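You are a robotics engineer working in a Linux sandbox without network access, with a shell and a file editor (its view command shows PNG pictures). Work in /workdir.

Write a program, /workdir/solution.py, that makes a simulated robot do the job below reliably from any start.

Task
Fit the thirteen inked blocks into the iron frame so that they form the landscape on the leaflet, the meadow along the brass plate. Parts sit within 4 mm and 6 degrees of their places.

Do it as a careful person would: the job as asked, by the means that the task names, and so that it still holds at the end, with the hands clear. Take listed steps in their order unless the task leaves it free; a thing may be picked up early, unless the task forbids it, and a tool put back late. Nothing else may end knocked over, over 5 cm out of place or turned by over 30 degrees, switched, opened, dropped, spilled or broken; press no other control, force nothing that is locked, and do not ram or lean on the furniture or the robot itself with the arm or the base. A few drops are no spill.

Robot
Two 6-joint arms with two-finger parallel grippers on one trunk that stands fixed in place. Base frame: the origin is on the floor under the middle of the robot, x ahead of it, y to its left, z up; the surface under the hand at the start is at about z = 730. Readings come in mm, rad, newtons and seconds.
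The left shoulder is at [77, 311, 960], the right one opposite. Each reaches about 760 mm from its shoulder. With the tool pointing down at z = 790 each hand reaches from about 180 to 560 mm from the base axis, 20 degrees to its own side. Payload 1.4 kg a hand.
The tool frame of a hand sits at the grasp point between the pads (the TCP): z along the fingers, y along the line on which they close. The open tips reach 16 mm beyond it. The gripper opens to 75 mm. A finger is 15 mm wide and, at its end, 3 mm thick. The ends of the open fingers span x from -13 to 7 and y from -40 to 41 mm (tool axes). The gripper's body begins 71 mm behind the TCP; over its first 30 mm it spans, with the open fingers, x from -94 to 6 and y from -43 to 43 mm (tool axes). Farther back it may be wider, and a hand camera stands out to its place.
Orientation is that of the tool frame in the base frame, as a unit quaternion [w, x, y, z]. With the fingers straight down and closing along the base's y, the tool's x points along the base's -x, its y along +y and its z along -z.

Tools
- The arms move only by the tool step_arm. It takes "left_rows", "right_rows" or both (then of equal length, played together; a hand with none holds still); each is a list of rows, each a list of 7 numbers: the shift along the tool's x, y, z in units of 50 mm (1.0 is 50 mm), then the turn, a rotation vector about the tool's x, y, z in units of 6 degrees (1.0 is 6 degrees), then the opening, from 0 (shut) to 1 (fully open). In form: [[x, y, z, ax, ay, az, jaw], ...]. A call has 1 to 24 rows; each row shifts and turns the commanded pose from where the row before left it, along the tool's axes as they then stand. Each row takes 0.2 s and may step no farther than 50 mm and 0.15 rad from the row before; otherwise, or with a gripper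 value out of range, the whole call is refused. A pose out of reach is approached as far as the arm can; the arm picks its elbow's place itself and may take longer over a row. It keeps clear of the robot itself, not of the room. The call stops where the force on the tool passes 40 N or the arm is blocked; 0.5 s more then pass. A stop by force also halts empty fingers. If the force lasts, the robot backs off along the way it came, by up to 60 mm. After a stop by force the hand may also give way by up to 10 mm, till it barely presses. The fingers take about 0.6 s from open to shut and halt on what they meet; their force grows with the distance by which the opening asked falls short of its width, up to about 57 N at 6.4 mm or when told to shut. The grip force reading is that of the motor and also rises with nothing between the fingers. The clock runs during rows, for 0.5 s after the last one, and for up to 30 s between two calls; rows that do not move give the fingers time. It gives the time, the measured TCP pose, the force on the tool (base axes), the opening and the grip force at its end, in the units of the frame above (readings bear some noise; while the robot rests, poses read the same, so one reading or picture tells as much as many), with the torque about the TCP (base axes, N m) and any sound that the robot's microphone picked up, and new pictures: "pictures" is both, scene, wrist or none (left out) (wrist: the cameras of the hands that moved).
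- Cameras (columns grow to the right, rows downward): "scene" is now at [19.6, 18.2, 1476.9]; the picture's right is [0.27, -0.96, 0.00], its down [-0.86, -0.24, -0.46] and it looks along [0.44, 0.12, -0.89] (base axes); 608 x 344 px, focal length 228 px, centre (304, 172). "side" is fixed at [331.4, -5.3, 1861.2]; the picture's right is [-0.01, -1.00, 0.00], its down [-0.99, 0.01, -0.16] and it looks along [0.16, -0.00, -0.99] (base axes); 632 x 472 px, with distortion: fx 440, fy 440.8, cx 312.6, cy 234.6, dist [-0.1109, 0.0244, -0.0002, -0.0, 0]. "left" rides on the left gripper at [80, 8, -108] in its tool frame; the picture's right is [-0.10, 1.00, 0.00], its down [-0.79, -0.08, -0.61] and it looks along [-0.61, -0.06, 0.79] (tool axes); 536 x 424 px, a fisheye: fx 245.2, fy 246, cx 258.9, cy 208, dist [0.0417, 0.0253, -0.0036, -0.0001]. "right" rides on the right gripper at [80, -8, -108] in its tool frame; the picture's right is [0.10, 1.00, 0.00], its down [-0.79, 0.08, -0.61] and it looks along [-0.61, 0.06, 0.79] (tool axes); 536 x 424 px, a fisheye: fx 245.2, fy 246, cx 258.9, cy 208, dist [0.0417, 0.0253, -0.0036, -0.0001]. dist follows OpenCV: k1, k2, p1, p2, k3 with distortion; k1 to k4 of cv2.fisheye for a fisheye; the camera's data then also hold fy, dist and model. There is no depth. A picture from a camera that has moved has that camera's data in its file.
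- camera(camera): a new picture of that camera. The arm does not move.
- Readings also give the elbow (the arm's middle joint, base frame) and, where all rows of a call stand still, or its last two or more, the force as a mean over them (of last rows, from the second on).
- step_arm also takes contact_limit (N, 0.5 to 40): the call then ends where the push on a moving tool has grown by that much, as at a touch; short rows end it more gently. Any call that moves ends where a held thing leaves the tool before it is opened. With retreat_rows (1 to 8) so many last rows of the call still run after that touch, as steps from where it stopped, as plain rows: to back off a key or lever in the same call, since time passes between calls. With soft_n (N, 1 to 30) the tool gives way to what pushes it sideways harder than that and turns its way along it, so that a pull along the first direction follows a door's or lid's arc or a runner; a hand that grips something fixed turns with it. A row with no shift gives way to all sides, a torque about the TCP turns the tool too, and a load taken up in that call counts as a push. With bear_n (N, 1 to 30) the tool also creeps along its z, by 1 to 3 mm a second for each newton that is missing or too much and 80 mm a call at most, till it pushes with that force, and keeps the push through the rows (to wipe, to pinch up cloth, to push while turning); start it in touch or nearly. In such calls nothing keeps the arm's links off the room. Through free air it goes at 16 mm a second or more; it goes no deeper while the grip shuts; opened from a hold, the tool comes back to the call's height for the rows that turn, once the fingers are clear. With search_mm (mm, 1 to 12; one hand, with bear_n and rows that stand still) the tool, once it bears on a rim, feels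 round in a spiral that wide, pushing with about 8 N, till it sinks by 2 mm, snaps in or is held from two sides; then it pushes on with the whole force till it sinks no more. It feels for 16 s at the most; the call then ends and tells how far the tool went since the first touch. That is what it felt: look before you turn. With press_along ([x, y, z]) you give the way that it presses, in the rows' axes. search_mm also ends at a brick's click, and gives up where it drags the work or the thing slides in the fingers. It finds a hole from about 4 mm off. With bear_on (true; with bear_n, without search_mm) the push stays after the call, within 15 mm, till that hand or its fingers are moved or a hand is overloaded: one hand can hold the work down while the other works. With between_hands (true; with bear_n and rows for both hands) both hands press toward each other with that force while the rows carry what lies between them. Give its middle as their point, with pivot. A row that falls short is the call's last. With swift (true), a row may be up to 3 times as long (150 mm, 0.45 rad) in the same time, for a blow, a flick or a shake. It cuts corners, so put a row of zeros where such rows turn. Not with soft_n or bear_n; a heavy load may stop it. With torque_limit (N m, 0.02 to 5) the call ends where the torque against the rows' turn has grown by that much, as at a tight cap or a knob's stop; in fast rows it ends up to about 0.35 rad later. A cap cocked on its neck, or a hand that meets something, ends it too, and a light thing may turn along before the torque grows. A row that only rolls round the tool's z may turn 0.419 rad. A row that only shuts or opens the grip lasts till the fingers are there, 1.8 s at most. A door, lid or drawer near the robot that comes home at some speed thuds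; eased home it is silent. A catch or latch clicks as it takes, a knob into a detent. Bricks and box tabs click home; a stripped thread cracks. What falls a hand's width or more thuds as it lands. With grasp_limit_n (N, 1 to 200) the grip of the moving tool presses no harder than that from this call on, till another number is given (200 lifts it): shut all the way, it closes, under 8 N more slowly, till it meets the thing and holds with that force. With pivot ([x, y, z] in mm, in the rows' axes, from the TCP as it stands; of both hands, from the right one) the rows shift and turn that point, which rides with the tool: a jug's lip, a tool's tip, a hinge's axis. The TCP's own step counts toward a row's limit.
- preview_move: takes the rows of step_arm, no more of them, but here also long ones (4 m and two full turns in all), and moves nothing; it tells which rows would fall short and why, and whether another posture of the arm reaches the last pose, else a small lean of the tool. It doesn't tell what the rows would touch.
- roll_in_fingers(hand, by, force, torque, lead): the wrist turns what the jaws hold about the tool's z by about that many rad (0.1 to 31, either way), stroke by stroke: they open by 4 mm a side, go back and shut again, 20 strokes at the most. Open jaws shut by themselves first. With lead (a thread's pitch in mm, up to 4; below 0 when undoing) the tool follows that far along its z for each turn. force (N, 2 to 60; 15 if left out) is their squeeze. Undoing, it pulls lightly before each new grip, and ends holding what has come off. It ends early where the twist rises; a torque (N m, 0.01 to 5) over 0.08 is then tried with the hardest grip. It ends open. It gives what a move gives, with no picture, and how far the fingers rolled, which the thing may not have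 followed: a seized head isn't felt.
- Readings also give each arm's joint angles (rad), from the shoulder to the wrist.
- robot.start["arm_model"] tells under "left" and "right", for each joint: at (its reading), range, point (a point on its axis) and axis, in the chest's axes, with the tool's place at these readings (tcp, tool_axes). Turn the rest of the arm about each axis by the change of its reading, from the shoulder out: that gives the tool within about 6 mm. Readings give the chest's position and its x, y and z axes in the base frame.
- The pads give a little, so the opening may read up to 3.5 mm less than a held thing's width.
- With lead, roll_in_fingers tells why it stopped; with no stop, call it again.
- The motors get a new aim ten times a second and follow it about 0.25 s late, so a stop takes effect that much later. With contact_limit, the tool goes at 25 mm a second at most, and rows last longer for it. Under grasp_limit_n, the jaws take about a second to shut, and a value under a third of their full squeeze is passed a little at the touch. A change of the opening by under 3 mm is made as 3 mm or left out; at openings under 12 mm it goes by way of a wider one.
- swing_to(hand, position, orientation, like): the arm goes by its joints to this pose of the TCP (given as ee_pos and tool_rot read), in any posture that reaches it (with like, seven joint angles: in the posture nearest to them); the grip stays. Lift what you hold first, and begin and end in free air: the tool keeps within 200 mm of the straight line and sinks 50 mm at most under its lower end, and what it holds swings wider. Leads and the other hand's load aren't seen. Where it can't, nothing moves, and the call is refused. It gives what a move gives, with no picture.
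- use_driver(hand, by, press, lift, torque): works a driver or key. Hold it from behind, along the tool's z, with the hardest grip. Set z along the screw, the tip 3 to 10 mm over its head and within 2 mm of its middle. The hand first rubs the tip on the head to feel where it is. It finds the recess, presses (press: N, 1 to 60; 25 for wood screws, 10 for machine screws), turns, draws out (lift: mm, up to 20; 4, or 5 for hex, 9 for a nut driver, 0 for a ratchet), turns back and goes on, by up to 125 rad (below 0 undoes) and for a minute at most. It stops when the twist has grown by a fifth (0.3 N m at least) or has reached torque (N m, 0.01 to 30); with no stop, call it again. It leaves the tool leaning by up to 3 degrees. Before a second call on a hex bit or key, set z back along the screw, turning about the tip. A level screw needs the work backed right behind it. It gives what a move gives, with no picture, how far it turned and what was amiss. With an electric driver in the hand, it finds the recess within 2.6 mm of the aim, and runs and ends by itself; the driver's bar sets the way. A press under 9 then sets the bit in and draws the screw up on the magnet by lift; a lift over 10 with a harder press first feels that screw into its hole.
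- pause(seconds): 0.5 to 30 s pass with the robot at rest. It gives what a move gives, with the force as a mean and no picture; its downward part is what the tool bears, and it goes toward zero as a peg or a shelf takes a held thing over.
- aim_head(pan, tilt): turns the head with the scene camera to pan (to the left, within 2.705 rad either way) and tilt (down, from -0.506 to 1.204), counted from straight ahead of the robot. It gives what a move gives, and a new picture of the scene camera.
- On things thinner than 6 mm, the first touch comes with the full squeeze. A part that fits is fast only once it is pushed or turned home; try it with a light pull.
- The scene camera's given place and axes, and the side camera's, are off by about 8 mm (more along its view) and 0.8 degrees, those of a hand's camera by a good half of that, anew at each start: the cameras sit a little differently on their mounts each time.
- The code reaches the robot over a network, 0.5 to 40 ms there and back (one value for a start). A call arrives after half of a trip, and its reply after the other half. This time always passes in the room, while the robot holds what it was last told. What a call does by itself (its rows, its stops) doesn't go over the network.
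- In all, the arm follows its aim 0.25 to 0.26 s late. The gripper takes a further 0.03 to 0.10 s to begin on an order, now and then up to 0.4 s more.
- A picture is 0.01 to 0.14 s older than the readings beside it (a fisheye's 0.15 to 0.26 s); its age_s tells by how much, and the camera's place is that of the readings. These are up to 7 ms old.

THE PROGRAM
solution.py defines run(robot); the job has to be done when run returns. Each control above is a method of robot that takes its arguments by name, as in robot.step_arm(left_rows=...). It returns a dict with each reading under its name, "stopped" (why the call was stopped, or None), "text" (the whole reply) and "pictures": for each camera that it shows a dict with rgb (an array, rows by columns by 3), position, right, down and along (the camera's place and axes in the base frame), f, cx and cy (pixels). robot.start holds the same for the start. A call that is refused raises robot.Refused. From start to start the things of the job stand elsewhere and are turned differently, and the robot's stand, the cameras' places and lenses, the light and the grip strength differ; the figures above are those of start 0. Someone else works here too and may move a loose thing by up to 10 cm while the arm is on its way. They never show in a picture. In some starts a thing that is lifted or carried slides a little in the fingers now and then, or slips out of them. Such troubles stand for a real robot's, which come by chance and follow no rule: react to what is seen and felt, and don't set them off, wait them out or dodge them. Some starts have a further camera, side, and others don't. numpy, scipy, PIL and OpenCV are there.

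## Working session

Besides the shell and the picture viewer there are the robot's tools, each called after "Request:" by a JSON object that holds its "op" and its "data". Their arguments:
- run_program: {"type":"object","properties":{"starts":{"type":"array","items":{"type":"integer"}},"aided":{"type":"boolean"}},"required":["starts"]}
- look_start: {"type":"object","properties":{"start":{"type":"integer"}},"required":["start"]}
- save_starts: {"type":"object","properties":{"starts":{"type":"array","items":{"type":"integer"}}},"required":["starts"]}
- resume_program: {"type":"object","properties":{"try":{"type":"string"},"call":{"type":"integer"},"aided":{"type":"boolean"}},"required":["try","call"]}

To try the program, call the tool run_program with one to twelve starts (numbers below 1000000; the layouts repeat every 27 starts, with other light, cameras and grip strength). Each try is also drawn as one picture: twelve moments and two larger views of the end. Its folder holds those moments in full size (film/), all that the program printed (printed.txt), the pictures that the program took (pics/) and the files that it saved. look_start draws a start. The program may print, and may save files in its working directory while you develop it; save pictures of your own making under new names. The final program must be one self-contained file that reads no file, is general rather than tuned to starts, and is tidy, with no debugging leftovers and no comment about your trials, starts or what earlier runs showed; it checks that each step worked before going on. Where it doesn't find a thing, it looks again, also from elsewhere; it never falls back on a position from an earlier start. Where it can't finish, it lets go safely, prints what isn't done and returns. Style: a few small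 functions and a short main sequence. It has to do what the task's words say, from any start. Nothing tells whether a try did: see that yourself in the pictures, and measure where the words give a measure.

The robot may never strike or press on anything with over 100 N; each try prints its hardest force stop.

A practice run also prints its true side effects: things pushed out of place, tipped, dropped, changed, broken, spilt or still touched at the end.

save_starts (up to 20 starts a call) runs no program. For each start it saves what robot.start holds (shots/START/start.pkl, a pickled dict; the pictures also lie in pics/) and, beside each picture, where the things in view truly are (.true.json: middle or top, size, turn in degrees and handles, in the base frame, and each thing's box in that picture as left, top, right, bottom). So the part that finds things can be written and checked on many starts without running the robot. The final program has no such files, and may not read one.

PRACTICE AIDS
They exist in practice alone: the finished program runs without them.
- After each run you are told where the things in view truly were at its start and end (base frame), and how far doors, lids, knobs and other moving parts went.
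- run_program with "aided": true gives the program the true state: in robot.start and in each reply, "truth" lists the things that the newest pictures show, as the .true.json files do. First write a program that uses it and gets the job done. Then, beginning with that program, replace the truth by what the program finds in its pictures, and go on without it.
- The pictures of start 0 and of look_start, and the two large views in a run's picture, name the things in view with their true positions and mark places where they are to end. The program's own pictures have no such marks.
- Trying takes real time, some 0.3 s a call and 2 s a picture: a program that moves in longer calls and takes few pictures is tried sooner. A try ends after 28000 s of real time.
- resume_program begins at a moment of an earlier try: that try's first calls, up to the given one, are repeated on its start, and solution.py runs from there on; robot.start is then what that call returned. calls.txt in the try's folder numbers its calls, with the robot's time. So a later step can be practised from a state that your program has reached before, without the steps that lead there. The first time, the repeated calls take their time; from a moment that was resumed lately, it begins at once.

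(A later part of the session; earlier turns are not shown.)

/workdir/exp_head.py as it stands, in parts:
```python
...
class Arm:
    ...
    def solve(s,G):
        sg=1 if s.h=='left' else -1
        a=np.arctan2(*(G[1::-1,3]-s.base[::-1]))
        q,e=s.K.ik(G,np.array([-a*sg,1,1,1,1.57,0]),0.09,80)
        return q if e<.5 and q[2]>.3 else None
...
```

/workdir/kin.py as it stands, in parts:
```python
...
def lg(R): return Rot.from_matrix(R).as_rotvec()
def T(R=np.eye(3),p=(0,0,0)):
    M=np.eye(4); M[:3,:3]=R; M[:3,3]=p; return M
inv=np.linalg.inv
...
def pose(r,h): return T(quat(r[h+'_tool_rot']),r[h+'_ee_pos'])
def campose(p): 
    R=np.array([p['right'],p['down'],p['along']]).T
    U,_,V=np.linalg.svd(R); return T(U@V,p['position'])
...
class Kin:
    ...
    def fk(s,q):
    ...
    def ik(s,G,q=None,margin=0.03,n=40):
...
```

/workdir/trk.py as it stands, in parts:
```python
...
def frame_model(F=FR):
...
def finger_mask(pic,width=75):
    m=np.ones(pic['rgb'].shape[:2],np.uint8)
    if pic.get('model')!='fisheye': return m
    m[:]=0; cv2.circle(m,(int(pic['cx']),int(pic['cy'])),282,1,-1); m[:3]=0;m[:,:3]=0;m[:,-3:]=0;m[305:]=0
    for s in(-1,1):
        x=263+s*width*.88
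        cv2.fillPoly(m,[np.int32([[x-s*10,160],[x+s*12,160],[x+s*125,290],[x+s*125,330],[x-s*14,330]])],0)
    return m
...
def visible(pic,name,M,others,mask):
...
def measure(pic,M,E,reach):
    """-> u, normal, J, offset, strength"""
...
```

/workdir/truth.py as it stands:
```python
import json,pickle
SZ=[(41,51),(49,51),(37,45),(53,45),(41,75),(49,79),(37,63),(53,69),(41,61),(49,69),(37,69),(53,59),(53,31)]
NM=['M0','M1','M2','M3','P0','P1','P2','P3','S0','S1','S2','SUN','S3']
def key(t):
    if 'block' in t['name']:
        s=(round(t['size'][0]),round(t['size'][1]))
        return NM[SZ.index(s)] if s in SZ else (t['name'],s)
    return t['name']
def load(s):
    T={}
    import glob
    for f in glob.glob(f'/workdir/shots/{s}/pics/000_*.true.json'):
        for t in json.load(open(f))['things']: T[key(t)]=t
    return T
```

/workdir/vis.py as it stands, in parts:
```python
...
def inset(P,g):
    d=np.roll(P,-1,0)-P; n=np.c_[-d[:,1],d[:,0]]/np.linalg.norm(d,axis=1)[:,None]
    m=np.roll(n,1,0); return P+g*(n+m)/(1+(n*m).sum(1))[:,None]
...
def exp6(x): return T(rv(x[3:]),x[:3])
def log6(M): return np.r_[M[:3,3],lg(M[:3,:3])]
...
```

View /workdir/v/a.png

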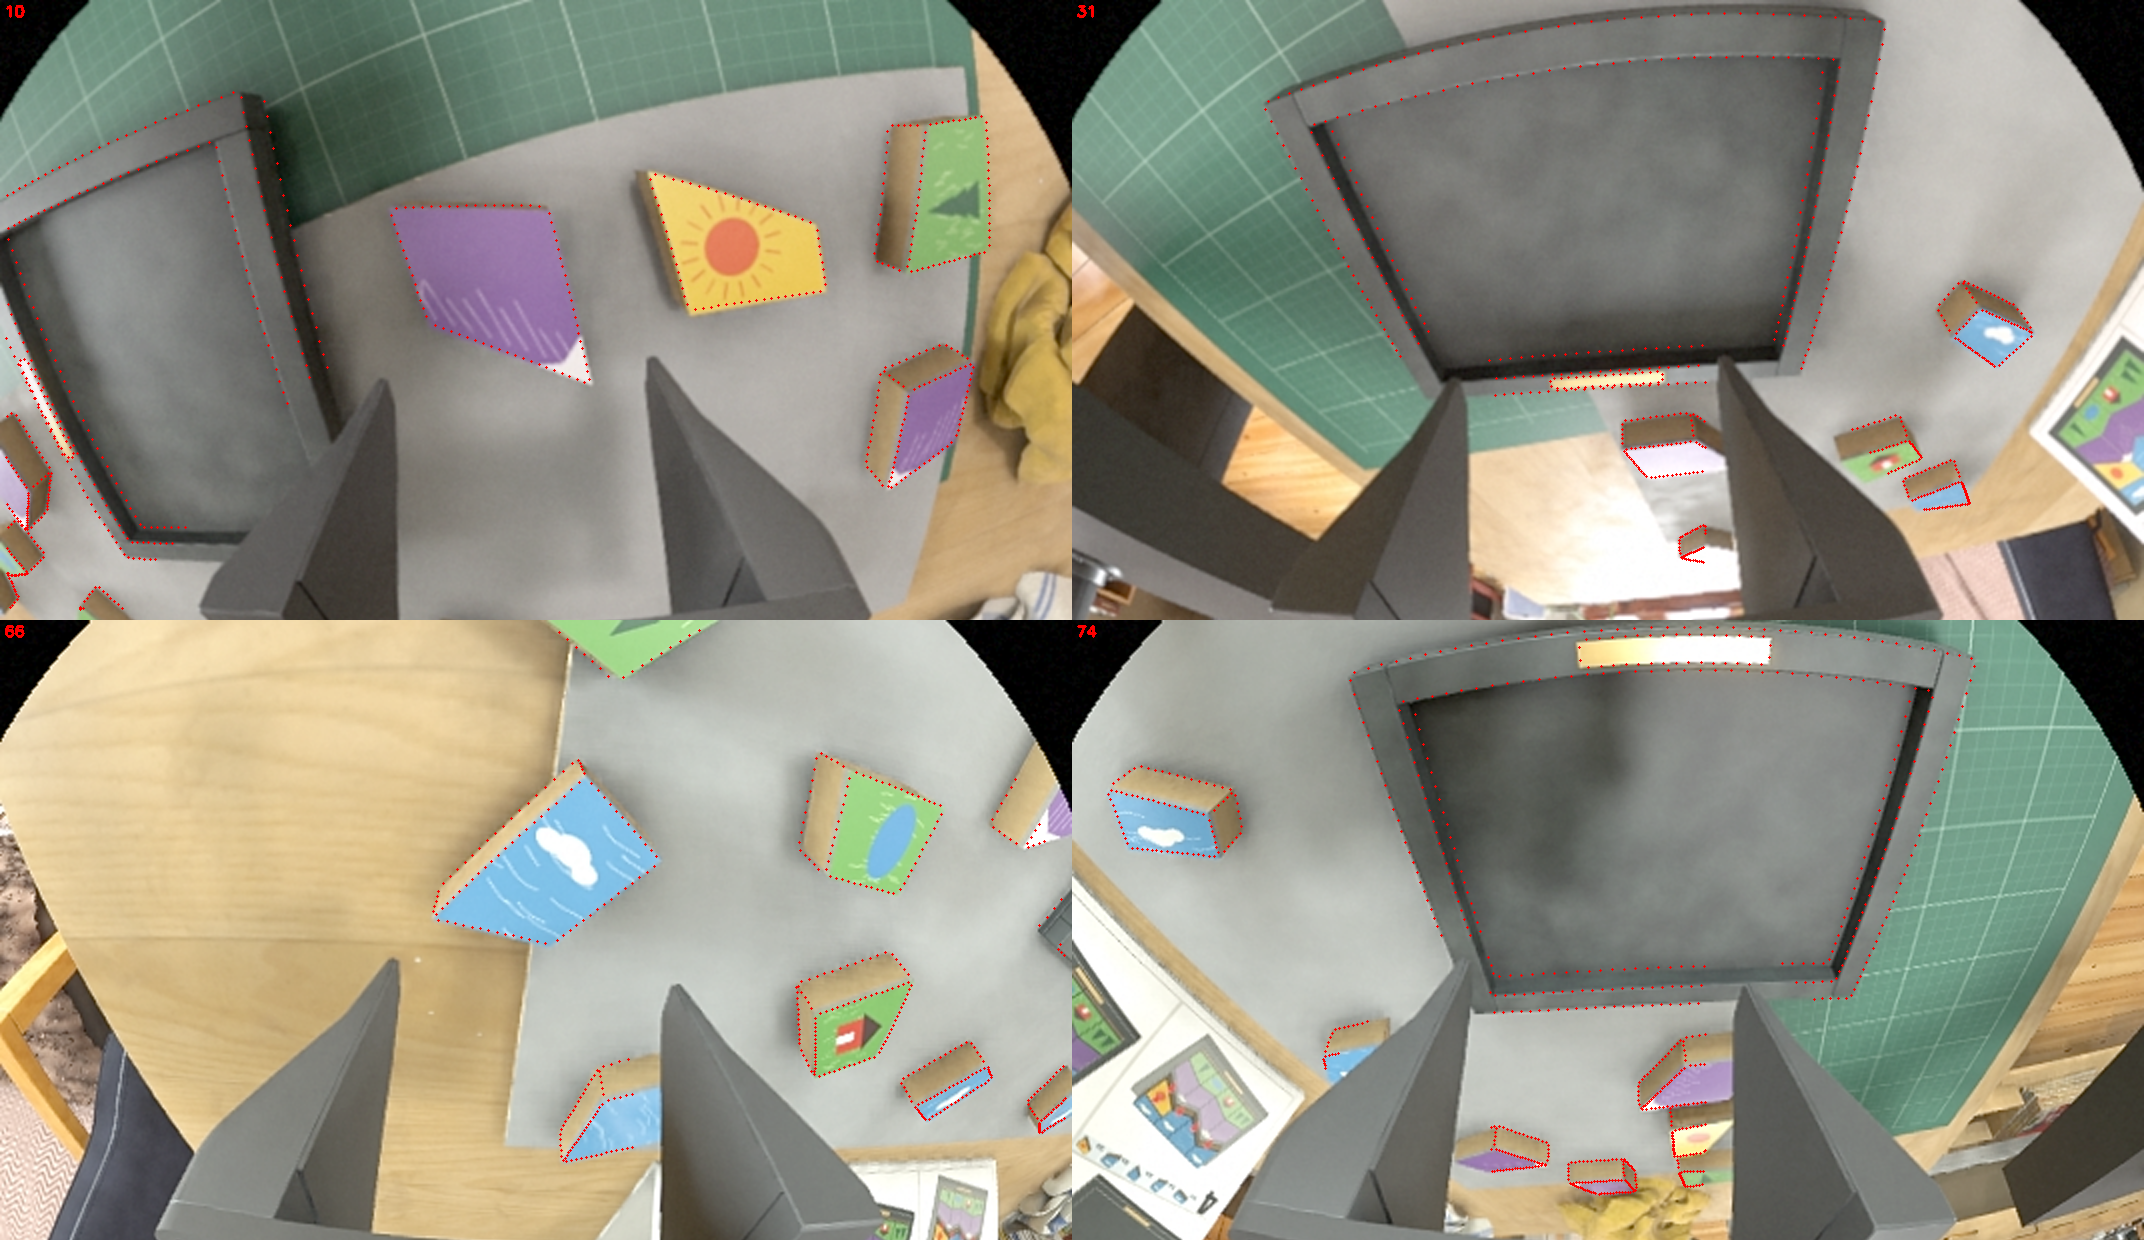

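```bash
cd /workdir; cat > t3.py <<'E'
from trk import *
import truth,pickle,sys
np.set_printoptions(precision=2,suppress=True,linewidth=200)
run,s=sys.argv[1],int(sys.argv[2])
st,LOG=pickle.load(open(f'runs/{run}/log.pkl','rb'))
W,out=pickle.load(open(f'runs/{run}/fit.pkl','rb'))
def adj(M):
    A=np.zeros((6,6));R=M[:3,:3];A[:3,:3]=A[3:,3:]=R;A[:3,3:]=np.cross(M[:3,3],R.T).T;return A
def feats(K,e):
    h=e['h'];P=pose(e['r'],h);q=K.ik(P,np.array(e['r'][h+'_joint angles'])[K.k],0)[0]
    M,J=K.fk(q); C0=campose(e['r']['pictures'][h])
    Jt=np.vstack([M[:3,:3].T@J[:3],M[:3,:3].T@J[3:]]); Jc=adj(inv(C0)@M)@Jt
    com=M[:3,:3]@[-35,0,-110]
    tau=-(J[:3]+np.cross(J[3:].T,com).T)[2]/400
    return np.c_[Jc,Jc*tau,np.eye(6)],C0,tau,q
def refit(e,C,reaches):
    p=e['r']['pictures'][e['h']];mask=finger_mask(p,e['r'][e['h']+'_width'])
    for reach in reaches:
        Ms={n:inv(C)@W[n] for n in W}; JJ=[];rr=[];ww=[];obs=[]
        for n in W:
            E=visible(p,n,Ms[n],[(k,Ms[k]) for k in W if k!=n and np.linalg.norm(W[k][:3,3]-W[n][:3,3])<200],mask)
            if len(E)<5: continue
            u,nn,J,off,g=measure(p,Ms[n],E,reach)
            JJ.append(-J@adj(inv(Ms[n])));rr.append(off);ww.append(np.minimum(g,2)*np.where(np.isin(E[:,12],(0,3,5)),1,.3)); obs.append((n,E,u+nn*off[:,None],nn,g))
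        J=np.vstack(JJ);r=np.concatenate(rr);w0=np.concatenate(ww);x=np.zeros(6)
        for _ in range(5):
            w=w0/(1+((r-J@x)/(reach*.3))**2); x=np.linalg.solve(J.T@(J*w[:,None])+np.diag([.01]*3+[10]*3),J.T@(w*r))
        C=C@exp6(x)
    return C,obs,np.median(np.abs(r))
if __name__=='__main__':
  for h in('left','right'):
    K=Kin(st,h); idx=[i for i in out if LOG[i]['h']==h]
    Fs={i:feats(K,LOG[i]) for i in idx}
    q={i:refit(LOG[i],out[i][0],[2])[2] for i in idx}
    for it in range(3):
        good=[i for i in idx if q[i]<.42]
        Wt=np.array([1,1,1,300,300,300.])
        A=np.vstack([Fs[i][0]*Wt[:,None] for i in good]); b=np.concatenate([log6(inv(Fs[i][1])@out[i][0])*Wt for i in good])
        pr=np.r_[[.03]*6,[.03]*6,[5]*3,[.01]*3]
        x=np.linalg.solve(A.T@A+np.diag(1/pr**2),A.T@b)
        for i in idx:
            C,obs,m=refit(LOG[i],Fs[i][1]@exp6(Fs[i][0]@x),(6,4,3,2,2,2))
            if m<q[i]+.02: out[i]=(C,obs);q[i]=m
    print(h,len(good),len(idx),'off',np.degrees(x[:6]),'flex',np.degrees(x[6:12]),'mount',x[12:15],np.degrees(x[15:]))
    for i in idx:
        r=log6(inv(Fs[i][1])@out[i][0])-Fs[i][0]@x
        tcp=inv(Fs[i][1])@pose(LOG[i]['r'],h); R=Fs[i][1][:3,:3]
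        print(i,LOG[i]['tag'],'q',round(q[i],2),'tcp res',(R@(r[:3]+np.cross(r[3:],tcp[:3,3]))).round(1),np.degrees(R@r[3:]).round(1),'tau',Fs[i][2])
  pickle.dump((W,out),open(f'runs/{run}/fit.pkl','wb'))
E
time python3 t3.py 004_start0 0
```

```text
left 26 43 off [-0.35  3.49 -4.76  5.03  0.19 -0.65] flex [ 0.    0.15 -1.53  7.07  2.04 -0.01] mount [-0.66 -5.25  0.66] [ 0.62 -0.44 -0.27]
5 survey q 0.31 tcp res [ -0.9  -8.8 -11.2] [-0.3 -0.5  0.2] tau [-0.    0.64  0.58 -0.02  0.   -0.  ]
6 survey q 0.36 tcp res [ 4.1 -3.9 -2.3] [-0.3 -0.4  0.2] tau [-0.    1.09  0.7   0.07  0.   -0.  ]
7 survey q 0.33 tcp res [ 4.6  2.8 -0.9] [ 0.3 -0.5  0.2] tau [-0.    1.13  0.73  0.1   0.   -0.  ]
8 survey q 0.34 tcp res [ 1.6 11.3 -7.4] [ 0.3 -0.6 -0.1] tau [ 0.    0.74  0.59 -0.02  0.   -0.  ]
9 block q 0.41 tcp res [-0.6 -5.6 -3.8] [ 0.2  0.5 -0.3] tau [-0.    1.44  0.8   0.17  0.    0.  ]
10 block q 0.39 tcp res [3.2 0.3 0.5] [ 0.2  0.1 -0.2] tau [ 0.    1.17  0.58 -0.05  0.   -0.  ]
11 block q 0.39 tcp res [3.1 5.9 3.3] [0.4 0.2 0.2] tau [-0.    1.12  0.57 -0.04  0.02 -0.  ]
12 block q 0.47 tcp res [ 2.8 -0.7  0.9] [-0.5 -0.8  0.1] tau [ 0.    1.12  0.58 -0.03 -0.02  0.  ]
13 block q 0.34 tcp res [ 3.  -5.1  0.3] [-0.  0. -0.] tau [-0.    1.3   0.7   0.07  0.   -0.  ]
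14 block q 0.37 tcp res [-1.8 -1.6 -0.1] [-0.6  0.8 -0.3] tau [-0.    1.28  0.68  0.05 -0.01 -0.  ]
15 block q 0.55 tcp res [  1.8 -10.6  -0.1] [-0.8  0.1  0. ] tau [-0.    1.28  0.68  0.05  0.01  0.  ]
16 block q 0.41 tcp res [ 3.9 -5.   0.1] [-0.2  0.3 -0.1] tau [-0.    1.18  0.58 -0.05  0.   -0.  ]
17 block q 0.3 tcp res [ 2.1 -3.8  2. ] [0.2 0.2 0.1] tau [-0.    1.12  0.58 -0.03  0.02 -0.  ]
18 block q 0.43 tcp res [ 6.2 -7.4  2.9] [-0.6 -0.4 -0. ] tau [-0.    1.13  0.59 -0.03 -0.02  0.  ]
19 block q 0.3 tcp res [ 4.3 -3.5  2. ] [ 0.  -0.4  0. ] tau [-0.    1.35  0.77  0.15  0.   -0.  ]
20 block q 0.36 tcp res [-2.7 -0.5 -0.2] [ 0.4  0.7 -0.2] tau [-0.    1.36  0.74  0.11 -0.05 -0.  ]
21 block q 0.62 tcp res [ 3.9 -2.   3.1] [-0.4  1.2 -0.1] tau [-0.    1.36  0.74  0.11  0.05  0.  ]
22 block q 0.35 tcp res [ 4.1 -2.1  1.1] [0.  0.1 0.1] tau [-0.    1.15  0.57 -0.05  0.   -0.  ]
23 block q 0.4 tcp res [ 1.3 -0.1  2.9] [0.4 0.  0.1] tau [-0.    1.1   0.57 -0.04  0.02 -0.  ]
24 block q 0.47 tcp res [ 3.8 -4.4  2.1] [-0.9 -0.5  0.1] tau [ 0.    1.1   0.57 -0.03 -0.02  0.  ]
25 frame q 0.65 tcp res [-1.5  0.6  0.1] [-1.8  2.9  1.2] tau [-0.    1.06  0.58 -0.    0.03 -0.  ]
26 frame2 q 0.58 tcp res [-6.1 -5.8  2.9] [ 2.2 -4.2  1.3] tau [-0.    1.05  0.57 -0.01  0.03  0.  ]
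27 frame3 q 0.58 tcp res [ 1.5  0.1 -1.5] [-1.1  1.3 -0. ] tau [-0.    1.06  0.59  0.    0.03 -0.  ]
28 frame q 0.39 tcp res [1.  1.5 2.7] [-0.2  0.3  0. ] tau [-0.    1.18  0.66  0.05  0.03  0.  ]
29 frame q 0.63 tcp res [ 5.9  5.1 11.8] [-0.   0.4  0.4] tau [-0.    1.23  0.66  0.03  0.   -0.  ]
30 frame q 0.37 tcp res [2.3 2.1 0.8] [-0.1  0.1  0. ] tau [-0.    1.11  0.67  0.06  0.02  0.  ]
31 frame q 0.28 tcp res [0.8 2.6 1.4] [-0.2  0.4  0.1] tau [-0.    1.13  0.65  0.03  0.02  0.  ]
32 frame2 q 0.28 tcp res [-1.6  0.9 -0.6] [ 0.2  0.6 -0.2] tau [ 0.    1.12  0.64  0.02  0.02 -0.  ]
33 frame3 q 0.3 tcp res [2.2 3.  1.1] [-0.3  0.2  0.2] tau [-0.    1.13  0.65  0.03  0.02  0.  ]
34 frame q 0.66 tcp res [-5.   2.5  0.9] [-0.6 -1.7  0.8] tau [-0.    1.2   0.6  -0.03  0.03 -0.  ]
35 frame q 0.68 tcp res [-3.5 10.   0.6] [ 3.3 -0.1  0.6] tau [-0.    0.96  0.6   0.    0.01 -0.  ]
36 frame q 0.71 tcp res [ 9.   3.4 11.3] [0.2 0.3 1.5] tau [-0.    1.17  0.68  0.06 -0.01 -0.  ]
37 frame q 0.64 tcp res [ 2.8  5.7 12.4] [ 0.1 -0.4  0.4] tau [-0.    1.11  0.66  0.06 -0.03 -0.  ]
38 frame2 q 0.62 tcp res [-1.9  3.5 10.1] [ 0.3 -0.1 -0.1] tau [-0.    1.1   0.64  0.04 -0.03  0.  ]
39 frame3 q 0.62 tcp res [ 3.8  5.4 16.8] [-0.3  0.1  0.2] tau [-0.    1.11  0.66  0.05 -0.03 -0.  ]
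40 frame q 0.5 tcp res [3.5 5.8 0.7] [ 1.5 -1.3  0.1] tau [0.   1.08 0.65 0.03 0.   0.  ]
41 frame q 0.69 tcp res [-4.8  9.5  8.9] [ 1.5 -0.8 -0.5] tau [-0.    0.95  0.63  0.04 -0.02 -0.  ]
42 frame q 0.4 tcp res [4.2 1.3 1.5] [0.  0.2 0.1] tau [-0.    1.22  0.68  0.05  0.02  0.  ]
43 jaw q 0.37 tcp res [4.1 1.5 1.6] [0.  0.2 0.1] tau [-0.    1.22  0.68  0.05  0.02  0.  ]
44 jaw q 0.33 tcp res [3.8 1.4 1.3] [0.1 0.2 0. ] tau [-0.    1.22  0.68  0.05  0.02  0.  ]
45 jaw q 0.29 tcp res [4.  1.5 1.2] [0.1 0.2 0. ] tau [-0.    1.22  0.68  0.05  0.02  0.  ]
46 jaw q 0.29 tcp res [4.  1.3 1.3] [0.1 0.2 0.1] tau [-0.    1.22  0.68  0.05  0.02  0.  ]
47 leaf q 0.27 tcp res [-0.4 -5.7 -0.9] [ 0.6  0.3 -0.5] tau [-0.    1.41  0.82  0.19  0.    0.  ]
right 40 44 off [-0.69  2.37 -5.72  5.4  -0.31 -3.51] flex [ 0.   -0.07  1.05  1.75  0.82 -0.05] mount [-4.05 -1.72 16.93] [0.27 0.68 0.05]
49 survey q 0.22 tcp res [-1.5  7.7 -7.2] [ 0.3 -0.3  0. ] tau [ 0.    0.64  0.58 -0.02  0.   -0.  ]
50 survey q 0.25 tcp res [ 1.7  6.9 -1.9] [ 0.4 -0.7  0.1] tau [ 0.    1.09  0.69  0.07  0.   -0.  ]
51 survey q 0.32 tcp res [-0.4  0.7 -1.3] [ 0.2 -0.1  0. ] tau [-0.    1.13  0.73  0.1   0.   -0.  ]
52 survey q 0.24 tcp res [-0.8 -6.7 -3.7] [ 0.2 -0.2  0.2] tau [-0.    0.75  0.59 -0.02  0.   -0.  ]
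53 block q 0.21 tcp res [4.6 3.8 0.4] [ 0.1 -0.4 -0. ] tau [ 0.    1.16  0.58 -0.05  0.   -0.  ]
54 block q 0.44 tcp res [-0.5 -1.2  4. ] [ 1.3 -0.4  0.3] tau [-0.    1.1   0.57 -0.03 -0.02 -0.  ]
55 block q 0.26 tcp res [1.7 4.5 0.9] [0.  0.1 0.1] tau [ 0.    1.11  0.58 -0.03  0.02 -0.  ]
56 block q 0.37 tcp res [3.3 0.1 2.4] [-0.2  0.1 -0.1] tau [-0.    1.22  0.61 -0.02  0.   -0.  ]
57 block q 0.34 tcp res [4.2 1.1 0.2] [ 0.  -0.2  0.1] tau [-0.    1.19  0.59 -0.03 -0.02 -0.  ]
58 block q 0.33 tcp res [ 3.1 -0.2  0.6] [-0.2  0.1  0. ] tau [-0.    1.19  0.59 -0.03  0.02 -0.  ]
59 block q 0.26 tcp res [1.8 2.5 0.7] [ 0.3 -0.1 -0.1] tau [-0.    1.34  0.75  0.12  0.   -0.  ]
60 block q 0.28 tcp res [ 1.6 -0.2 -0.1] [ 0.2  0.2 -0.1] tau [-0.    1.33  0.72  0.09  0.04  0.  ]
61 block q 0.3 tcp res [-0.6  3.9 -0.5] [0.2 0.2 0.1] tau [-0.    1.33  0.72  0.09 -0.04 -0.  ]
62 block q 0.27 tcp res [-1.3  2.1 -3.2] [0.8 0.6 0.5] tau [-0.    1.43  0.8   0.17  0.   -0.  ]
63 block q 0.31 tcp res [1.8 2.8 0.3] [0.1 0.4 0. ] tau [-0.    1.23  0.64  0.01  0.   -0.  ]
64 block q 0.35 tcp res [3.1 2.2 0.5] [ 0.5 -0.2  0. ] tau [-0.    1.22  0.62 -0.01 -0.01  0.  ]
65 block q 0.35 tcp res [1.8 2.1 0.8] [0.  0.1 0.1] tau [-0.    1.22  0.62 -0.01  0.02 -0.  ]
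66 block q 0.3 tcp res [1.7 4.  0.4] [ 0.4 -0.3 -0.1] tau [ 0.    1.28  0.67  0.04  0.   -0.  ]
67 block q 0.25 tcp res [4.4 4.2 0.8] [ 0.5 -0.3  0. ] tau [-0.    1.26  0.66  0.03  0.    0.  ]
68 block q 0.31 tcp res [ 1.8  4.8 -0.2] [0.5 0.2 0.1] tau [ 0.    1.26  0.66  0.03 -0.   -0.  ]
69 block q 0.26 tcp res [1.3 0.7 1. ] [ 0.3 -0.3  0.2] tau [-0.    1.43  0.82  0.2   0.   -0.  ]
70 frame q 0.39 tcp res [ 0.4 -2.2  1.1] [-0.5  0.7 -0.1] tau [-0.    1.25  0.64  0.01  0.03 -0.  ]
71 frame2 q 0.38 tcp res [-1.9  1.1  0.1] [-1.1  0.1  0.1] tau [-0.    1.25  0.63 -0.    0.03  0.  ]
72 frame3 q 0.45 tcp res [ 0.3 -1.1  1.4] [-1.1  0.2 -0.2] tau [-0.    1.25  0.63  0.    0.03  0.  ]
73 frame q 0.36 tcp res [ 1.  -3.1 -0.6] [-0.2 -0.   0.1] tau [-0.    1.19  0.68  0.06 -0.   -0.  ]
74 frame q 0.41 tcp res [ 2.8 -1.9  1. ] [-0.  -0.   0.1] tau [-0.    1.3   0.7   0.07  0.01 -0.  ]
75 frame q 0.39 tcp res [4.2 0.3 0.9] [ 0.  -0.2  0.1] tau [-0.    1.24  0.63  0.   -0.03  0.  ]
76 frame q 0.4 tcp res [ 2.2 -4.  -0.2] [-0.3  0.1 -0.1] tau [-0.    1.14  0.64  0.03  0.01  0.  ]
77 frame2 q 0.41 tcp res [ 0.  -1.5 -1.3] [-0.5  0.1  0.1] tau [-0.    1.12  0.62  0.02  0.01 -0.  ]
78 frame3 q 0.34 tcp res [ 2.3 -5.1  0.2] [-0.1  0.   0. ] tau [-0.    1.14  0.65  0.04  0.01  0.  ]
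79 frame q 0.41 tcp res [ 2.1 -0.8  3.5] [-1.3  0.  -0.3] tau [-0.    1.22  0.63  0.   -0.01  0.  ]
80 frame q 0.38 tcp res [ 1.6 -2.6 -0.2] [-0.5  0.3 -0.2] tau [-0.    1.23  0.61 -0.02  0.02 -0.  ]
81 frame q 0.25 tcp res [ 5.6 -1.8 -0. ] [-0.4  0.3 -0. ] tau [-0.    1.25  0.68  0.05  0.02  0.  ]
82 frame q 0.4 tcp res [ 2.7 -4.2  0.7] [-0.4  0.  -0.1] tau [-0.    1.19  0.63  0.01  0.01 -0.  ]
83 frame2 q 0.46 tcp res [-0.3 -2.4 -0.7] [-0.8  0.1  0.1] tau [-0.    1.18  0.62 -0.    0.01  0.  ]
84 frame3 q 0.41 tcp res [ 3.6 -3.5  2.2] [-0.3 -0.2 -0.2] tau [-0.    1.19  0.63  0.01  0.01 -0.  ]
85 frame q 0.28 tcp res [ 2.4 -1.   0.9] [-0.1  0.2 -0. ] tau [-0.    1.27  0.69  0.05 -0.02 -0.  ]
86 frame q 0.33 tcp res [ 0.7 -2.9  0.2] [-0.2 -0.1  0.3] tau [-0.    1.19  0.69  0.06 -0.03 -0.  ]
87 frame q 0.32 tcp res [ 2.4 -0.8  0.4] [-0.1  0.  -0. ] tau [-0.    1.17  0.63  0.   -0.03  0.  ]
88 jaw q 0.35 tcp res [ 2.3 -0.8  0.4] [-0.1 -0.   0.1] tau [-0.    1.17  0.63  0.   -0.03  0.  ]
89 jaw q 0.36 tcp res [ 2.4 -0.5  0.4] [-0.  -0.1  0.1] tau [-0.    1.17  0.63  0.   -0.03  0.  ]
90 jaw q 0.35 tcp res [ 2.7 -0.6  0.6] [-0.  -0.1  0.1] tau [-0.    1.17  0.62  0.   -0.03  0.  ]
91 jaw q 0.36 tcp res [ 2.2 -0.4  0.4] [-0.1 -0.   0.1] tau [-0.    1.17  0.62  0.   -0.03  0.  ]
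92 leaf q 0.3 tcp res [-1.9  3.  -1.6] [0.1 0.2 0.1] tau [-0.    1.4   0.82  0.19 -0.    0.  ]
real	0m15.235s
user	0m15.216s
sys	0m0.200s
```

```bash
cd /workdir; cat > t4.py <<'E'
from t3 import *
for h in('left','right'):
    K=Kin(st,h); idx=[i for i in out if LOG[i]['h']==h]
    Fs={i:feats(K,LOG[i]) for i in idx}
    q={i:refit(LOG[i],out[i][0],[2])[2] for i in idx}
    good=[i for i in idx if q[i]<.42 and LOG[i]['tag']!='jaw']
    def F(i,mode):
        A,C0,tau,qq=Fs[i]; Jc=A[:,:6]
        base=adj(inv(C0)@T(p=K.pt[0]))
        P=pose(LOG[i]['r'],h)
        qc=LOG[i]['q']
        parts=dict(off=(Jc,[.05]*6),flex=(A[:,6:12],[.05]*6),mount=(np.eye(6),[8]*3+[.02]*3),base=(base,[10]*3+[.02]*3),scale=(Jc*(qq-[0,1,1,1,1.57,0]),[.03]*6),
           play=(Jc*np.clip((qc-qq)/.005,-1,1),[.01]*6),sgn=(Jc*np.tanh(tau/.01),[.01]*6))
        return np.hstack([parts[m][0] for m in mode]),np.concatenate([parts[m][1] for m in mode])
    Wt=np.array([1,1,1,200,200,200.])
    for mode in (['off','mount'],['off','mount','flex'],['off','mount','base'],['off','mount','scale'],['off','mount','flex','base'],['off','mount','flex','scale'],['off','mount','flex','base','scale'],['off','mount','flex','base','scale','play']):
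        A=np.vstack([F(i,mode)[0]*Wt[:,None] for i in good]);pr=F(good[0],mode)[1]
        b=np.concatenate([log6(inv(Fs[i][1])@out[i][0])*Wt for i in good])
        x=np.linalg.solve(A.T@A+np.diag(1/pr**2),A.T@b); r=(b-A@x).reshape(-1,6)
        print(h,mode,'rms',np.sqrt((r**2).mean(0)))
        if len(mode)>=4:
          for k,m in enumerate(mode): v=x[6*k:6*k+6]; print('     ',m,np.r_[v[:3],np.degrees(v[3:])] if m in('mount','base') else np.degrees(v))
    for i in good[:14]:
        P=pose(LOG[i]['r'],h); Pt=out[i][0]@inv(Fs[i][1])@P
        print(i,P[:3,3],Fs[i][3],(Pt-P)[:3,3],np.degrees(lg(Pt[:3,:3]@P[:3,:3].T)))
E
time python3 t4.py 004_start0 0
```

```text
left ['off', 'mount'] rms [4.01 3.47 2.61 2.07 1.01 1.57]
left ['off', 'mount', 'flex'] rms [3.89 3.46 2.58 1.34 1.12 1.45]
left ['off', 'mount', 'base'] rms [2.85 2.18 1.59 2.1  0.76 0.88]
left ['off', 'mount', 'scale'] rms [3.25 3.35 1.78 1.46 1.12 2.04]
left ['off', 'mount', 'flex', 'base'] rms [2.74 1.78 1.8  0.96 0.73 0.67]
      off [ 0.06 -0.94 -1.94  6.78  0.23 -0.42]
      mount [ 1.4  -1.87 -0.08  0.05 -0.14 -0.17]
      flex [ 0.    1.83 -2.38  6.44  3.21  0.05]
      base [ 11.26  -0.22 -21.01  -0.26  -0.93  -0.01]
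left ['off', 'mount', 'flex', 'scale'] rms [3.07 2.51 1.97 1.02 1.19 1.91]
      off [ 0.06  2.25 -5.99  3.93  0.07 -0.55]
      mount [ 1.11 -0.73  3.14  0.29 -0.24 -0.27]
      flex [ 0.    0.68  2.94 12.61 -1.23  0.01]
      scale [-1.72  0.39  1.26  4.02 -1.16  0.66]
left ['off', 'mount', 'flex', 'base', 'scale'] rms [2.66 1.86 1.62 0.89 0.7  0.71]
      off [ 0.05  0.71 -1.72  6.01  0.15 -0.4 ]
      mount [ 1.6  -2.18  0.23 -0.14 -0.13 -0.14]
      flex [ 0.    0.16 -0.93  6.11 -0.84  0.01]
      base [ 12.57  -0.37 -17.93  -0.2   -0.85  -0.01]
      scale [ 0.15  0.38 -0.65  0.35 -1.27 -0.12]
left ['off', 'mount', 'flex', 'base', 'scale', 'play'] rms [2.33 1.81 1.4  1.01 0.66 0.79]
      off [ 0.27  0.5  -2.45  6.03  0.38 -0.45]
      mount [ 1.73 -2.1   0.29 -0.02 -0.14 -0.14]
      flex [ 0.    0.45 -0.16  5.91 -0.3  -0.02]
      base [ 11.82  -0.53 -17.76  -0.28  -0.74  -0.04]
      scale [-0.23  0.31 -0.36  0.18 -0.9  -0.06]
      play [-0.3  -0.14 -0.04  0.18 -0.16  0.06]
5 [281.8 400.7 903.7] [-0.43  0.1   2.03  1.01  1.56 -0.01] [ 0.64 -6.62 -6.58] [-1.94  2.62 -0.16]
6 [501.  402.  906.3] [-0.23  0.64  1.26  0.97  1.56 -0.01] [ 0.01 -2.24 -9.81] [-1.23  3.48 -0.16]
7 [522.9 169.6 910. ] [ 0.27  0.67  1.21  0.89  1.56 -0.  ] [  1.51   6.64 -10.38] [ 1.42  3.47 -0.2 ]
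8 [300.8 148.1 906.2] [ 0.56  0.24  1.85  1.04  1.56 -0.  ] [ 3.82 11.83 -5.12] [ 1.97  2.5  -0.42]
9 [671.1 143.3 826. ] [ 0.25  1.34  0.36  0.82  1.56 -0.01] [-13.73   1.7  -24.11] [ 1.53  4.89 -0.67]
10 [496.6 216.8 808.3] [ 0.19  1.13  0.8   1.3   1.57 -0.01] [-4.56  4.46 -6.97] [ 0.54  3.42 -0.53]
11 [491.1 235.1 810.2] [0.06 0.97 1.1  1.14 1.51 0.73] [-0.06  5.26 -4.  ] [ 0.03  3.12 -0.11]
13 [586.1 398.4 824.8] [-0.19  1.13  0.7   1.03  1.56 -0.01] [ -8.06  -4.04 -12.64] [-0.81  4.   -0.41]
14 [582.1 402.9 823.5] [-0.2   1.16  0.64  1.15  1.76  0.84] [-10.91  -2.93 -12.84] [-1.81  4.11 -0.78]
16 [495.7 402.9 810.6] [-0.23  1.14  0.76  1.32  1.56 -0.01] [-5.25 -4.48 -7.5 ] [-1.28  3.53 -0.44]
17 [482.5 419.4 810.8] [-0.37  0.97  1.09  1.14  1.51  0.73] [-0.66 -5.75 -5.39] [-1.43  2.76 -0.19]
19 [646.2 314.1 824.8] [-0.03  1.07  0.86  0.67  1.56 -0.01] [ -4.06  -0.28 -15.11] [ 0.08  4.12 -0.35]
20 [646.8 303.4 830.8] [0.07 1.22 0.55 0.98 2.05 0.87] [-12.27   2.42 -17.09] [ 0.27  4.77 -0.68]
22 [497.2 307.7 812.2] [-0.02  1.06  0.9   1.25  1.56 -0.01] [-3.04  0.32 -6.09] [-0.34  3.43 -0.26]
right ['off', 'mount'] rms [2.95 2.53 1.83 1.43 1.04 0.93]
right ['off', 'mount', 'flex'] rms [2.94 2.44 1.79 1.35 1.11 0.91]
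right ['off', 'mount', 'base'] rms [1.23 1.36 0.97 1.37 0.7  0.44]
right ['off', 'mount', 'scale'] rms [1.79 2.07 1.31 1.67 0.86 1.5 ]
right ['off', 'mount', 'flex', 'base'] rms [1.21 1.23 0.99 1.12 0.68 0.42]
      off [-0.38 -0.8  -2.3   5.67 -0.3  -3.31]
      mount [-4.86  2.13 12.79  0.15  0.56 -0.  ]
      flex [ 0.    1.16 -0.65  1.86  2.49  0.  ]
      base [  8.76   1.55 -15.3    0.37  -0.64  -0.06]
right ['off', 'mount', 'flex', 'scale'] rms [1.73 1.56 1.31 1.46 0.83 1.38]
      off [-0.25  1.5  -5.62  4.01 -0.35 -3.37]
      mount [-5.2   2.17 14.35  0.3   0.71 -0.  ]
      flex [ 0.    0.83  2.1   9.19 -0.23 -0.  ]
      scale [-1.01  0.41  1.7   3.08 -0.37  0.18]
right ['off', 'mount', 'flex', 'base', 'scale'] rms [1.21 1.24 0.94 1.1  0.66 0.41]
      off [-0.35 -0.64 -2.24  5.32 -0.3  -3.33]
      mount [-4.95  2.2  13.02  0.08  0.56 -0.  ]
      flex [ 0.    1.19 -0.56  2.99 -0.23 -0.  ]
      base [  8.23   1.55 -13.16   0.37  -0.64  -0.06]
      scale [-0.14 -0.09  0.04  0.41 -0.7   0.02]
right ['off', 'mount', 'flex', 'base', 'scale', 'play'] rms [1.13 1.21 0.83 1.08 0.64 0.48]
      off [-0.25 -0.57 -2.08  5.21 -0.34 -3.39]
      mount [-5.01  2.16 12.95  0.08  0.54 -0.01]
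      flex [ 0.    1.18 -0.58  2.86 -0.44 -0.02]
      base [  8.35   1.53 -12.54   0.4   -0.67  -0.04]
      scale [-0.17 -0.09  0.05  0.31 -0.72  0.01]
      play [-0.14 -0.01 -0.05  0.03  0.05  0.08]
49 [ 280.3 -399.3  903.6] [-0.43  0.1   2.03  1.01  1.56 -0.  ] [ 6.99 -3.14 -9.22] [2.27 1.91 3.25]
50 [ 499.9 -401.   905.8] [-0.23  0.64  1.25  0.97  1.56 -0.  ] [ 9.1  -3.87 -9.36] [0.91 2.33 3.38]
51 [ 520.1 -171.   909.4] [ 0.27  0.65  1.24  0.88  1.56 -0.01] [12.06 -5.35 -8.89] [-1.29  2.8   3.24]
52 [ 301.3 -146.9  906.3] [0.56 0.24 1.84 1.04 1.57 0.  ] [12.62 -6.48 -7.21] [-0.71  2.69  3.4 ]
53 [ 498.6 -325.   815.4] [-0.06  1.07  0.89  1.26  1.56 -0.01] [ 8.11 -5.05 -9.12] [1.41 2.36 3.12]
55 [ 490.9 -343.4  817.9] [-0.19  0.93  1.14  1.12  1.5   0.73] [ 1.59 -8.1  -8.87] [1.48 2.03 3.22]
56 [ 492.  -108.3  816.4] [ 0.41  1.16  0.69  1.28  1.56 -0.01] [ 9.33 -7.17 -7.7 ] [-0.58  2.99  3.16]
57 [479.3 -93.5 810.2] [ 0.54  1.14  0.75  1.3   1.62 -0.75] [  8.15   0.07 -10.45] [-1.08  3.01  3.23]
58 [ 495.  -129.3  816.5] [0.29 1.14 0.74 1.32 1.5  0.74] [  4.68 -13.25  -9.89] [0.24 2.51 3.13]
59 [ 614.8 -168.4  818. ] [ 0.23  1.11  0.8   0.79  1.56 -0.  ] [11.5  -5.78 -9.92] [-1.34  2.84  3.13]
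60 [ 613.4 -176.3  822.4] [ 0.15  1.16  0.68  0.97  1.15 -0.88] [ 6.17  4.06 -8.53] [-0.91  1.89  2.91]
61 [ 610.1 -160.8  821.5] [0.31 1.16 0.69 0.96 1.98 0.88] [  3.15 -16.32  -9.74] [-1.38  4.11  3.2 ]
62 [ 687.3 -280.9  832.1] [ 0.03  1.25  0.53  0.74  1.56 -0.01] [  5.32  -8.69 -14.2 ] [-0.93  3.94  3.43]
63 [ 542.6 -216.2  818.8] [ 0.17  1.11  0.76  1.16  1.56 -0.01] [ 7.46 -5.61 -9.83] [-0.03  3.34  3.31]
real	0m1.449s
user	0m1.446s
sys	0m0.196s
```

```bash
cd /workdir; cat > t5.py <<'E'
from t3 import *
import scipy.sparse as sp, scipy.sparse.linalg as sl, trk
FR['floor']=float(sys.argv[3]); MODEL['frame']=frame_model()
# re-initialise poor pictures from a richer error model
for h in('left','right'):
    K=Kin(st,h); idx=[i for i in out if LOG[i]['h']==h]
    Fs={i:feats(K,LOG[i]) for i in idx}
    q={i:refit(LOG[i],out[i][0],[2])[2] for i in idx}
    F=lambda i:np.c_[Fs[i][0],adj(inv(Fs[i][1])@T(p=K.pt[0]))]
    for it in range(2):
        good=[i for i in idx if q[i]<.42]; Wt=np.array([1,1,1,200,200,200.])
        A=np.vstack([F(i)*Wt[:,None] for i in good]); b=np.concatenate([log6(inv(Fs[i][1])@out[i][0])*Wt for i in good])
        pr=np.r_[[.05]*12,[8]*3,[.01]*3,[10]*3,[.02]*3]; x=np.linalg.solve(A.T@A+np.diag(1/pr**2),A.T@b)
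        for i in idx:
          for k in range(1 if q[i]<.42 else 6):
            C,obs,m=refit(LOG[i],Fs[i][1]@exp6(F(i)@x)@exp6(np.random.randn(6)*[2,2,2,.01,.01,.01]*(k>0)),(6,4,3,2,2,2))
            if m<q[i]+.01: out[i]=(C,obs);q[i]=m
    print(h,np.round([q[i] for i in idx],2))
idx=[i for i in out if refit(LOG[i],out[i][0],[2])[2]<.5]
names=list(W); W0={n:W[n].copy() for n in W}
for it in range(3):
    col={}; 
    def c(k,n=1):
        if k not in col: col[k]=sum(len(v) for v in col.values())+np.arange(n)
        return col[k]
    rows=[];cols=[];vals=[];rr=[];ww=[];N=0
    def put(r,cc,V):
        rows.append(np.repeat(r,len(cc)));cols.append(np.tile(cc,len(r)));vals.append(V.ravel())
    for i in idx:
        e=LOG[i];p=e['r']['pictures'][e['h']];mask=finger_mask(p,e['r'][e['h']+'_width']);C=out[i][0]
        Ms={n:inv(C)@W[n] for n in W}
        for n in W:
            E=visible(p,n,Ms[n],[(k,Ms[k]) for k in W if k!=n and np.linalg.norm(W[k][:3,3]-W[n][:3,3])<200],mask)
            E=E[np.linalg.norm(ap(Ms[n],E[:,:3]),axis=1)<330]
            if len(E)<5: continue
            u,nn,J,off,g=measure(p,Ms[n],E,2); r=N+np.arange(len(E));N+=len(E)
            put(r,c(('c',i),6),-J@adj(inv(Ms[n])));put(r,c(('o',n),6),J)
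            for eid in np.unique(E[:,13]):
                k=E[:,13]==eid; kind=E[k,12][0]
                if kind==2: continue
                nrm=np.cross(E[k,3:6][0],UP); dn=J[k,:3]@nrm
                if n=='frame': put(r[k],c(('f',int(eid)//4,int(eid)%2 if eid<16 else int(eid))),dn); put(r[k],c(('fz',int(eid)//4)),J[k,2])
                else:
                    put(r[k],c(('inset',kind)),dn);put(r[k],c(('z',kind)),J[k,2]);put(r[k],c(('bias',kind,e['h'])),np.sign(dn))
                    if kind==0:
                        s=E[k,:3]@E[k,3:6][0]; s=(s-np.mean([*POLY[n][int(eid)]@E[k,3:5][:1].T,*POLY[n][(int(eid)+1)%4]@E[k,3:5][:1].T]))/25
                        put(r[k],c(('e',n,int(eid)),2),np.c_[dn,dn*s])
            rr.append(off);ww.append(np.minimum(g,2)*np.where(np.isin(E[:,12],(0,3,5)),1,.3))
    NC=sum(len(v) for v in col.values())
    A=sp.csr_matrix((np.concatenate(vals),(np.concatenate(rows),np.concatenate(cols))),(N,NC));r=np.concatenate(rr);w0=np.concatenate(ww)
    pr=np.zeros(NC);x0=np.zeros(NC)
    for k,v in col.items():
        if k[0]=='c': pr[v]=[20]*3+[.1]*3
        elif k[0]=='o': pr[v]=[.1,.1,.02,.0003,.0003,.003];x0[v]=log6(inv(W[k[1]])@W0[k[1]])
        elif k[0]=='e': pr[v]=.15
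        else: pr[v]=2
    x=np.zeros(NC)
    for _ in range(4):
        w=w0/(1+((r-A@x)/.4)**2); H=(A.T@sp.diags(w)@A).toarray()+np.diag(1/pr**2); x=np.linalg.solve(H,A.T@(w*r)+x0/pr**2)
    for k,v in col.items():
        if k[0]=='c': out[k[1]]=(out[k[1]][0]@exp6(x[v]),None)
        if k[0]=='o': W[k[1]]=W[k[1]]@exp6(x[v])
    print('med',np.median(np.abs(r-A@x)))
for k in sorted((k for k in col if k[0] not in 'coe'),key=str): print(k,x[col[k]])
for n in POLY: print(n,[x[col['e',n,j]].round(2).tolist() for j in range(4)],log6(inv(W0[n])@W[n])[:3])
pickle.dump((W,{i:out[i] for i in idx}),open(f'runs/{run}/fit.pkl','wb'))
E
time python3 t5.py 004_start0 0 5
```

```text
left [0.3  0.35 0.32 0.33 0.29 0.38 0.39 0.44 0.36 0.37 0.51 0.41 0.29 0.42 0.31 0.33 0.57 0.36 0.41 0.44 0.42 0.32 0.44 0.37 0.42 0.36 0.29 0.27 0.3  0.38 0.38 0.43 0.41 0.43 0.41 0.37 0.4  0.38 0.35
 0.32 0.29 0.28 0.26]
right [0.21 0.25 0.31 0.25 0.2  0.26 0.26 0.36 0.34 0.31 0.25 0.27 0.3  0.27 0.3  0.33 0.34 0.29 0.23 0.3  0.26 0.36 0.46 0.46 0.34 0.39 0.39 0.31 0.31 0.32 0.38 0.37 0.26 0.38 0.38 0.37 0.28 0.31 0.31
 0.34 0.34 0.34 0.34 0.28]
med 0.17303772979538978
med 0.16835933090629598
med 0.166819607551523
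('bias', np.float64(0.0), 'left') [0.2]
('bias', np.float64(0.0), 'right') [0.14]
('bias', np.float64(1.0), 'left') [-0.05]
('bias', np.float64(1.0), 'right') [0.05]
('f', 0, 0) [-0.15]
('f', 0, 1) [-0.16]
('f', 1, 0) [0.12]
('f', 1, 1) [-0.14]
('f', 2, 0) [-0.03]
('f', 2, 1) [-0.31]
('f', 3, 0) [0.09]
('f', 3, 1) [-0.17]
('f', 4, 16) [-0.65]
('f', 4, 17) [0.21]
('f', 4, 18) [0.11]
('f', 4, 19) [0.11]
('fz', 0) [-0.58]
('fz', 1) [-0.8]
('fz', 2) [0.86]
('fz', 3) [0.48]
('fz', 4) [0.06]
('inset', np.float64(0.0)) [0.07]
('inset', np.float64(1.0)) [-0.04]
('z', np.float64(0.0)) [-0.03]
('z', np.float64(1.0)) [0.11]
M0 [[-0.17, -0.04], [-0.11, -0.06], [-0.37, -0.27], [0.01, -0.0]] [ 0.02 -0.06 -0.  ]
M1 [[-0.16, -0.04], [-0.04, -0.03], [-0.59, 0.43], [-0.19, 0.04]] [-0.   -0.16  0.01]
M2 [[-0.11, 0.07], [-0.02, 0.05], [-0.43, -0.17], [-0.03, -0.02]] [ 0.05 -0.1  -0.  ]
M3 [[-0.25, -0.15], [0.14, -0.06], [-0.41, 0.32], [-0.24, -0.14]] [ 0.13 -0.11 -0.  ]
P0 [[-0.38, -0.7], [0.07, 0.23], [0.37, 0.5], [0.11, 0.07]] [-0.1   0.27  0.  ]
P1 [[-0.33, 0.62], [-0.12, -0.01], [0.28, -0.48], [0.29, -0.14]] [0.02 0.27 0.  ]
P2 [[-0.15, -0.18], [-0.02, 0.19], [0.01, 0.23], [-0.01, -0.02]] [0.02 0.09 0.01]
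P3 [[-0.52, 0.21], [-0.05, -0.04], [-0.21, 0.06], [-0.14, -0.22]] [-0.02  0.14 -0.01]
S0 [[0.3, 0.14], [0.01, 0.02], [0.07, 0.03], [0.17, 0.09]] [-0.06 -0.05 -0.  ]
S1 [[0.3, -0.2], [0.06, 0.09], [0.16, 0.05], [0.0, -0.0]] [-0.04  0.   -0.  ]
S2 [[0.5, 0.23], [-0.08, -0.03], [0.2, -0.06], [0.05, -0.12]] [ 0.   -0.09  0.  ]
S3 [[0.45, -0.6], [-0.03, -0.03], [0.33, 0.21], [0.04, 0.04]] [-0.09 -0.09 -0.01]
SUN [[0.35, 0.15], [0.13, 0.06], [0.74, -0.55], [0.02, 0.06]] [0.04 0.13 0.01]
real	0m24.784s
user	0m24.696s
sys	0m0.264s
```

```bash
cd /workdir; sed -e "s/elif k\[0\]=='e': pr\[v\]=.15/elif k[0]=='e': pr[v]=3 if k[2] in(0,2) else .1/" -e "s/if kind==0:$/if kind<2:/" -e "s/POLY\[n\]\[int(eid)\]/POLY[n][int(eid)%4]/" -e "s/c(('e',n,int(eid)),2)/c(('e',n,int(eid)%4),2)/" t5.py > t6.py; cat >> t6.py <<'E'
for n in POLY:
    P=POLY[n];L=[]
    for j in range(4):
        a,b=P[j],P[(j+1)%4];t=(b-a)/np.linalg.norm(b-a);nr=np.array([t[1],-t[0]]);o,s=x[col['e',n,j]];o+=x[col['inset',0]][0];h=np.linalg.norm(b-a)/50
        L.append((a+nr*(o-s*h),b+nr*(o+s*h)))
    Q=[]
    for j in range(4):
        (a,b),(c_,d_)=L[j-1],L[j];k=np.linalg.solve(np.c_[b-a,c_-d_],c_-a);Q.append(a+k[0]*(b-a))
    Q=np.array(Q);R=inset(Q,-.4)
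    print(n,'size',np.ptp(Q,axis=0),'left h',(R[3,1]-R[0,1]).round(2),'right h',(R[2,1]-R[1,1]).round(2),'rise bottom',(R[1,1]-R[0,1]).round(2),'rise top',(R[2,1]-R[3,1]).round(2))
E
python3 t6.py 004_start0 0 5 | tail -48 | grep -v "\[\["
```

```text
('bias', np.float64(1.0), 'right') [-0.22]
('f', 0, 0) [-0.17]
('f', 0, 1) [-0.19]
('f', 1, 0) [0.14]
('f', 1, 1) [-0.11]
('f', 2, 0) [-0.07]
('f', 2, 1) [-0.39]
('f', 3, 0) [0.08]
('f', 3, 1) [-0.13]
('f', 4, 16) [-0.7]
('f', 4, 17) [0.23]
('f', 4, 18) [0.14]
('f', 4, 19) [0.05]
('fz', 0) [-0.58]
('fz', 1) [-0.77]
('fz', 2) [0.83]
('fz', 3) [0.5]
('fz', 4) [0.07]
('inset', np.float64(0.0)) [0.09]
('inset', np.float64(1.0)) [0.09]
('z', np.float64(0.0)) [-0.02]
('z', np.float64(1.0)) [-0.05]
M0 size [41.34 51.32] left h 40.17 right h 52.15 rise bottom 0.1 rise top 12.08
M1 size [49.23 51.25] left h 52.2 right h 35.85 rise bottom 0.09 rise top -16.26
M2 size [37.37 45.36] left h 36.01 right h 46.28 rise bottom -0.18 rise top 10.1
M3 size [53.39 45.41] left h 46.35 right h 30.18 rise bottom 0.4 rise top -15.77
P0 size [41.66 75.53] left h 47.88 right h 64.75 rise bottom 12.07 rise top 28.94
P1 size [49.64 79.46] left h 64.8 right h 44.08 rise bottom -15.99 rise top -36.71
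P2 size [37.48 63.05] left h 43.81 right h 54.39 rise bottom 9.85 rise top 20.43
P3 size [53.35 68.92] left h 54.29 right h 35.68 rise bottom -15.89 rise top -34.5
S0 size [41.48 61.87] left h 63.03 right h 33.72 rise bottom 29.13 rise top -0.17
S1 size [49.5  69.24] left h 33.6 right h 70.34 rise bottom -36.83 rise top -0.09
S2 size [37.46 69.57] left h 70.56 right h 50.09 rise bottom 20.55 rise top 0.08
S3 size [53.41 31.5 ] left h 24.36 right h 31.81 rise bottom -8.01 rise top -0.56
SUN size [53.62 59.86] left h 26.35 right h 52.66 rise bottom -34.71 rise top -8.4
```

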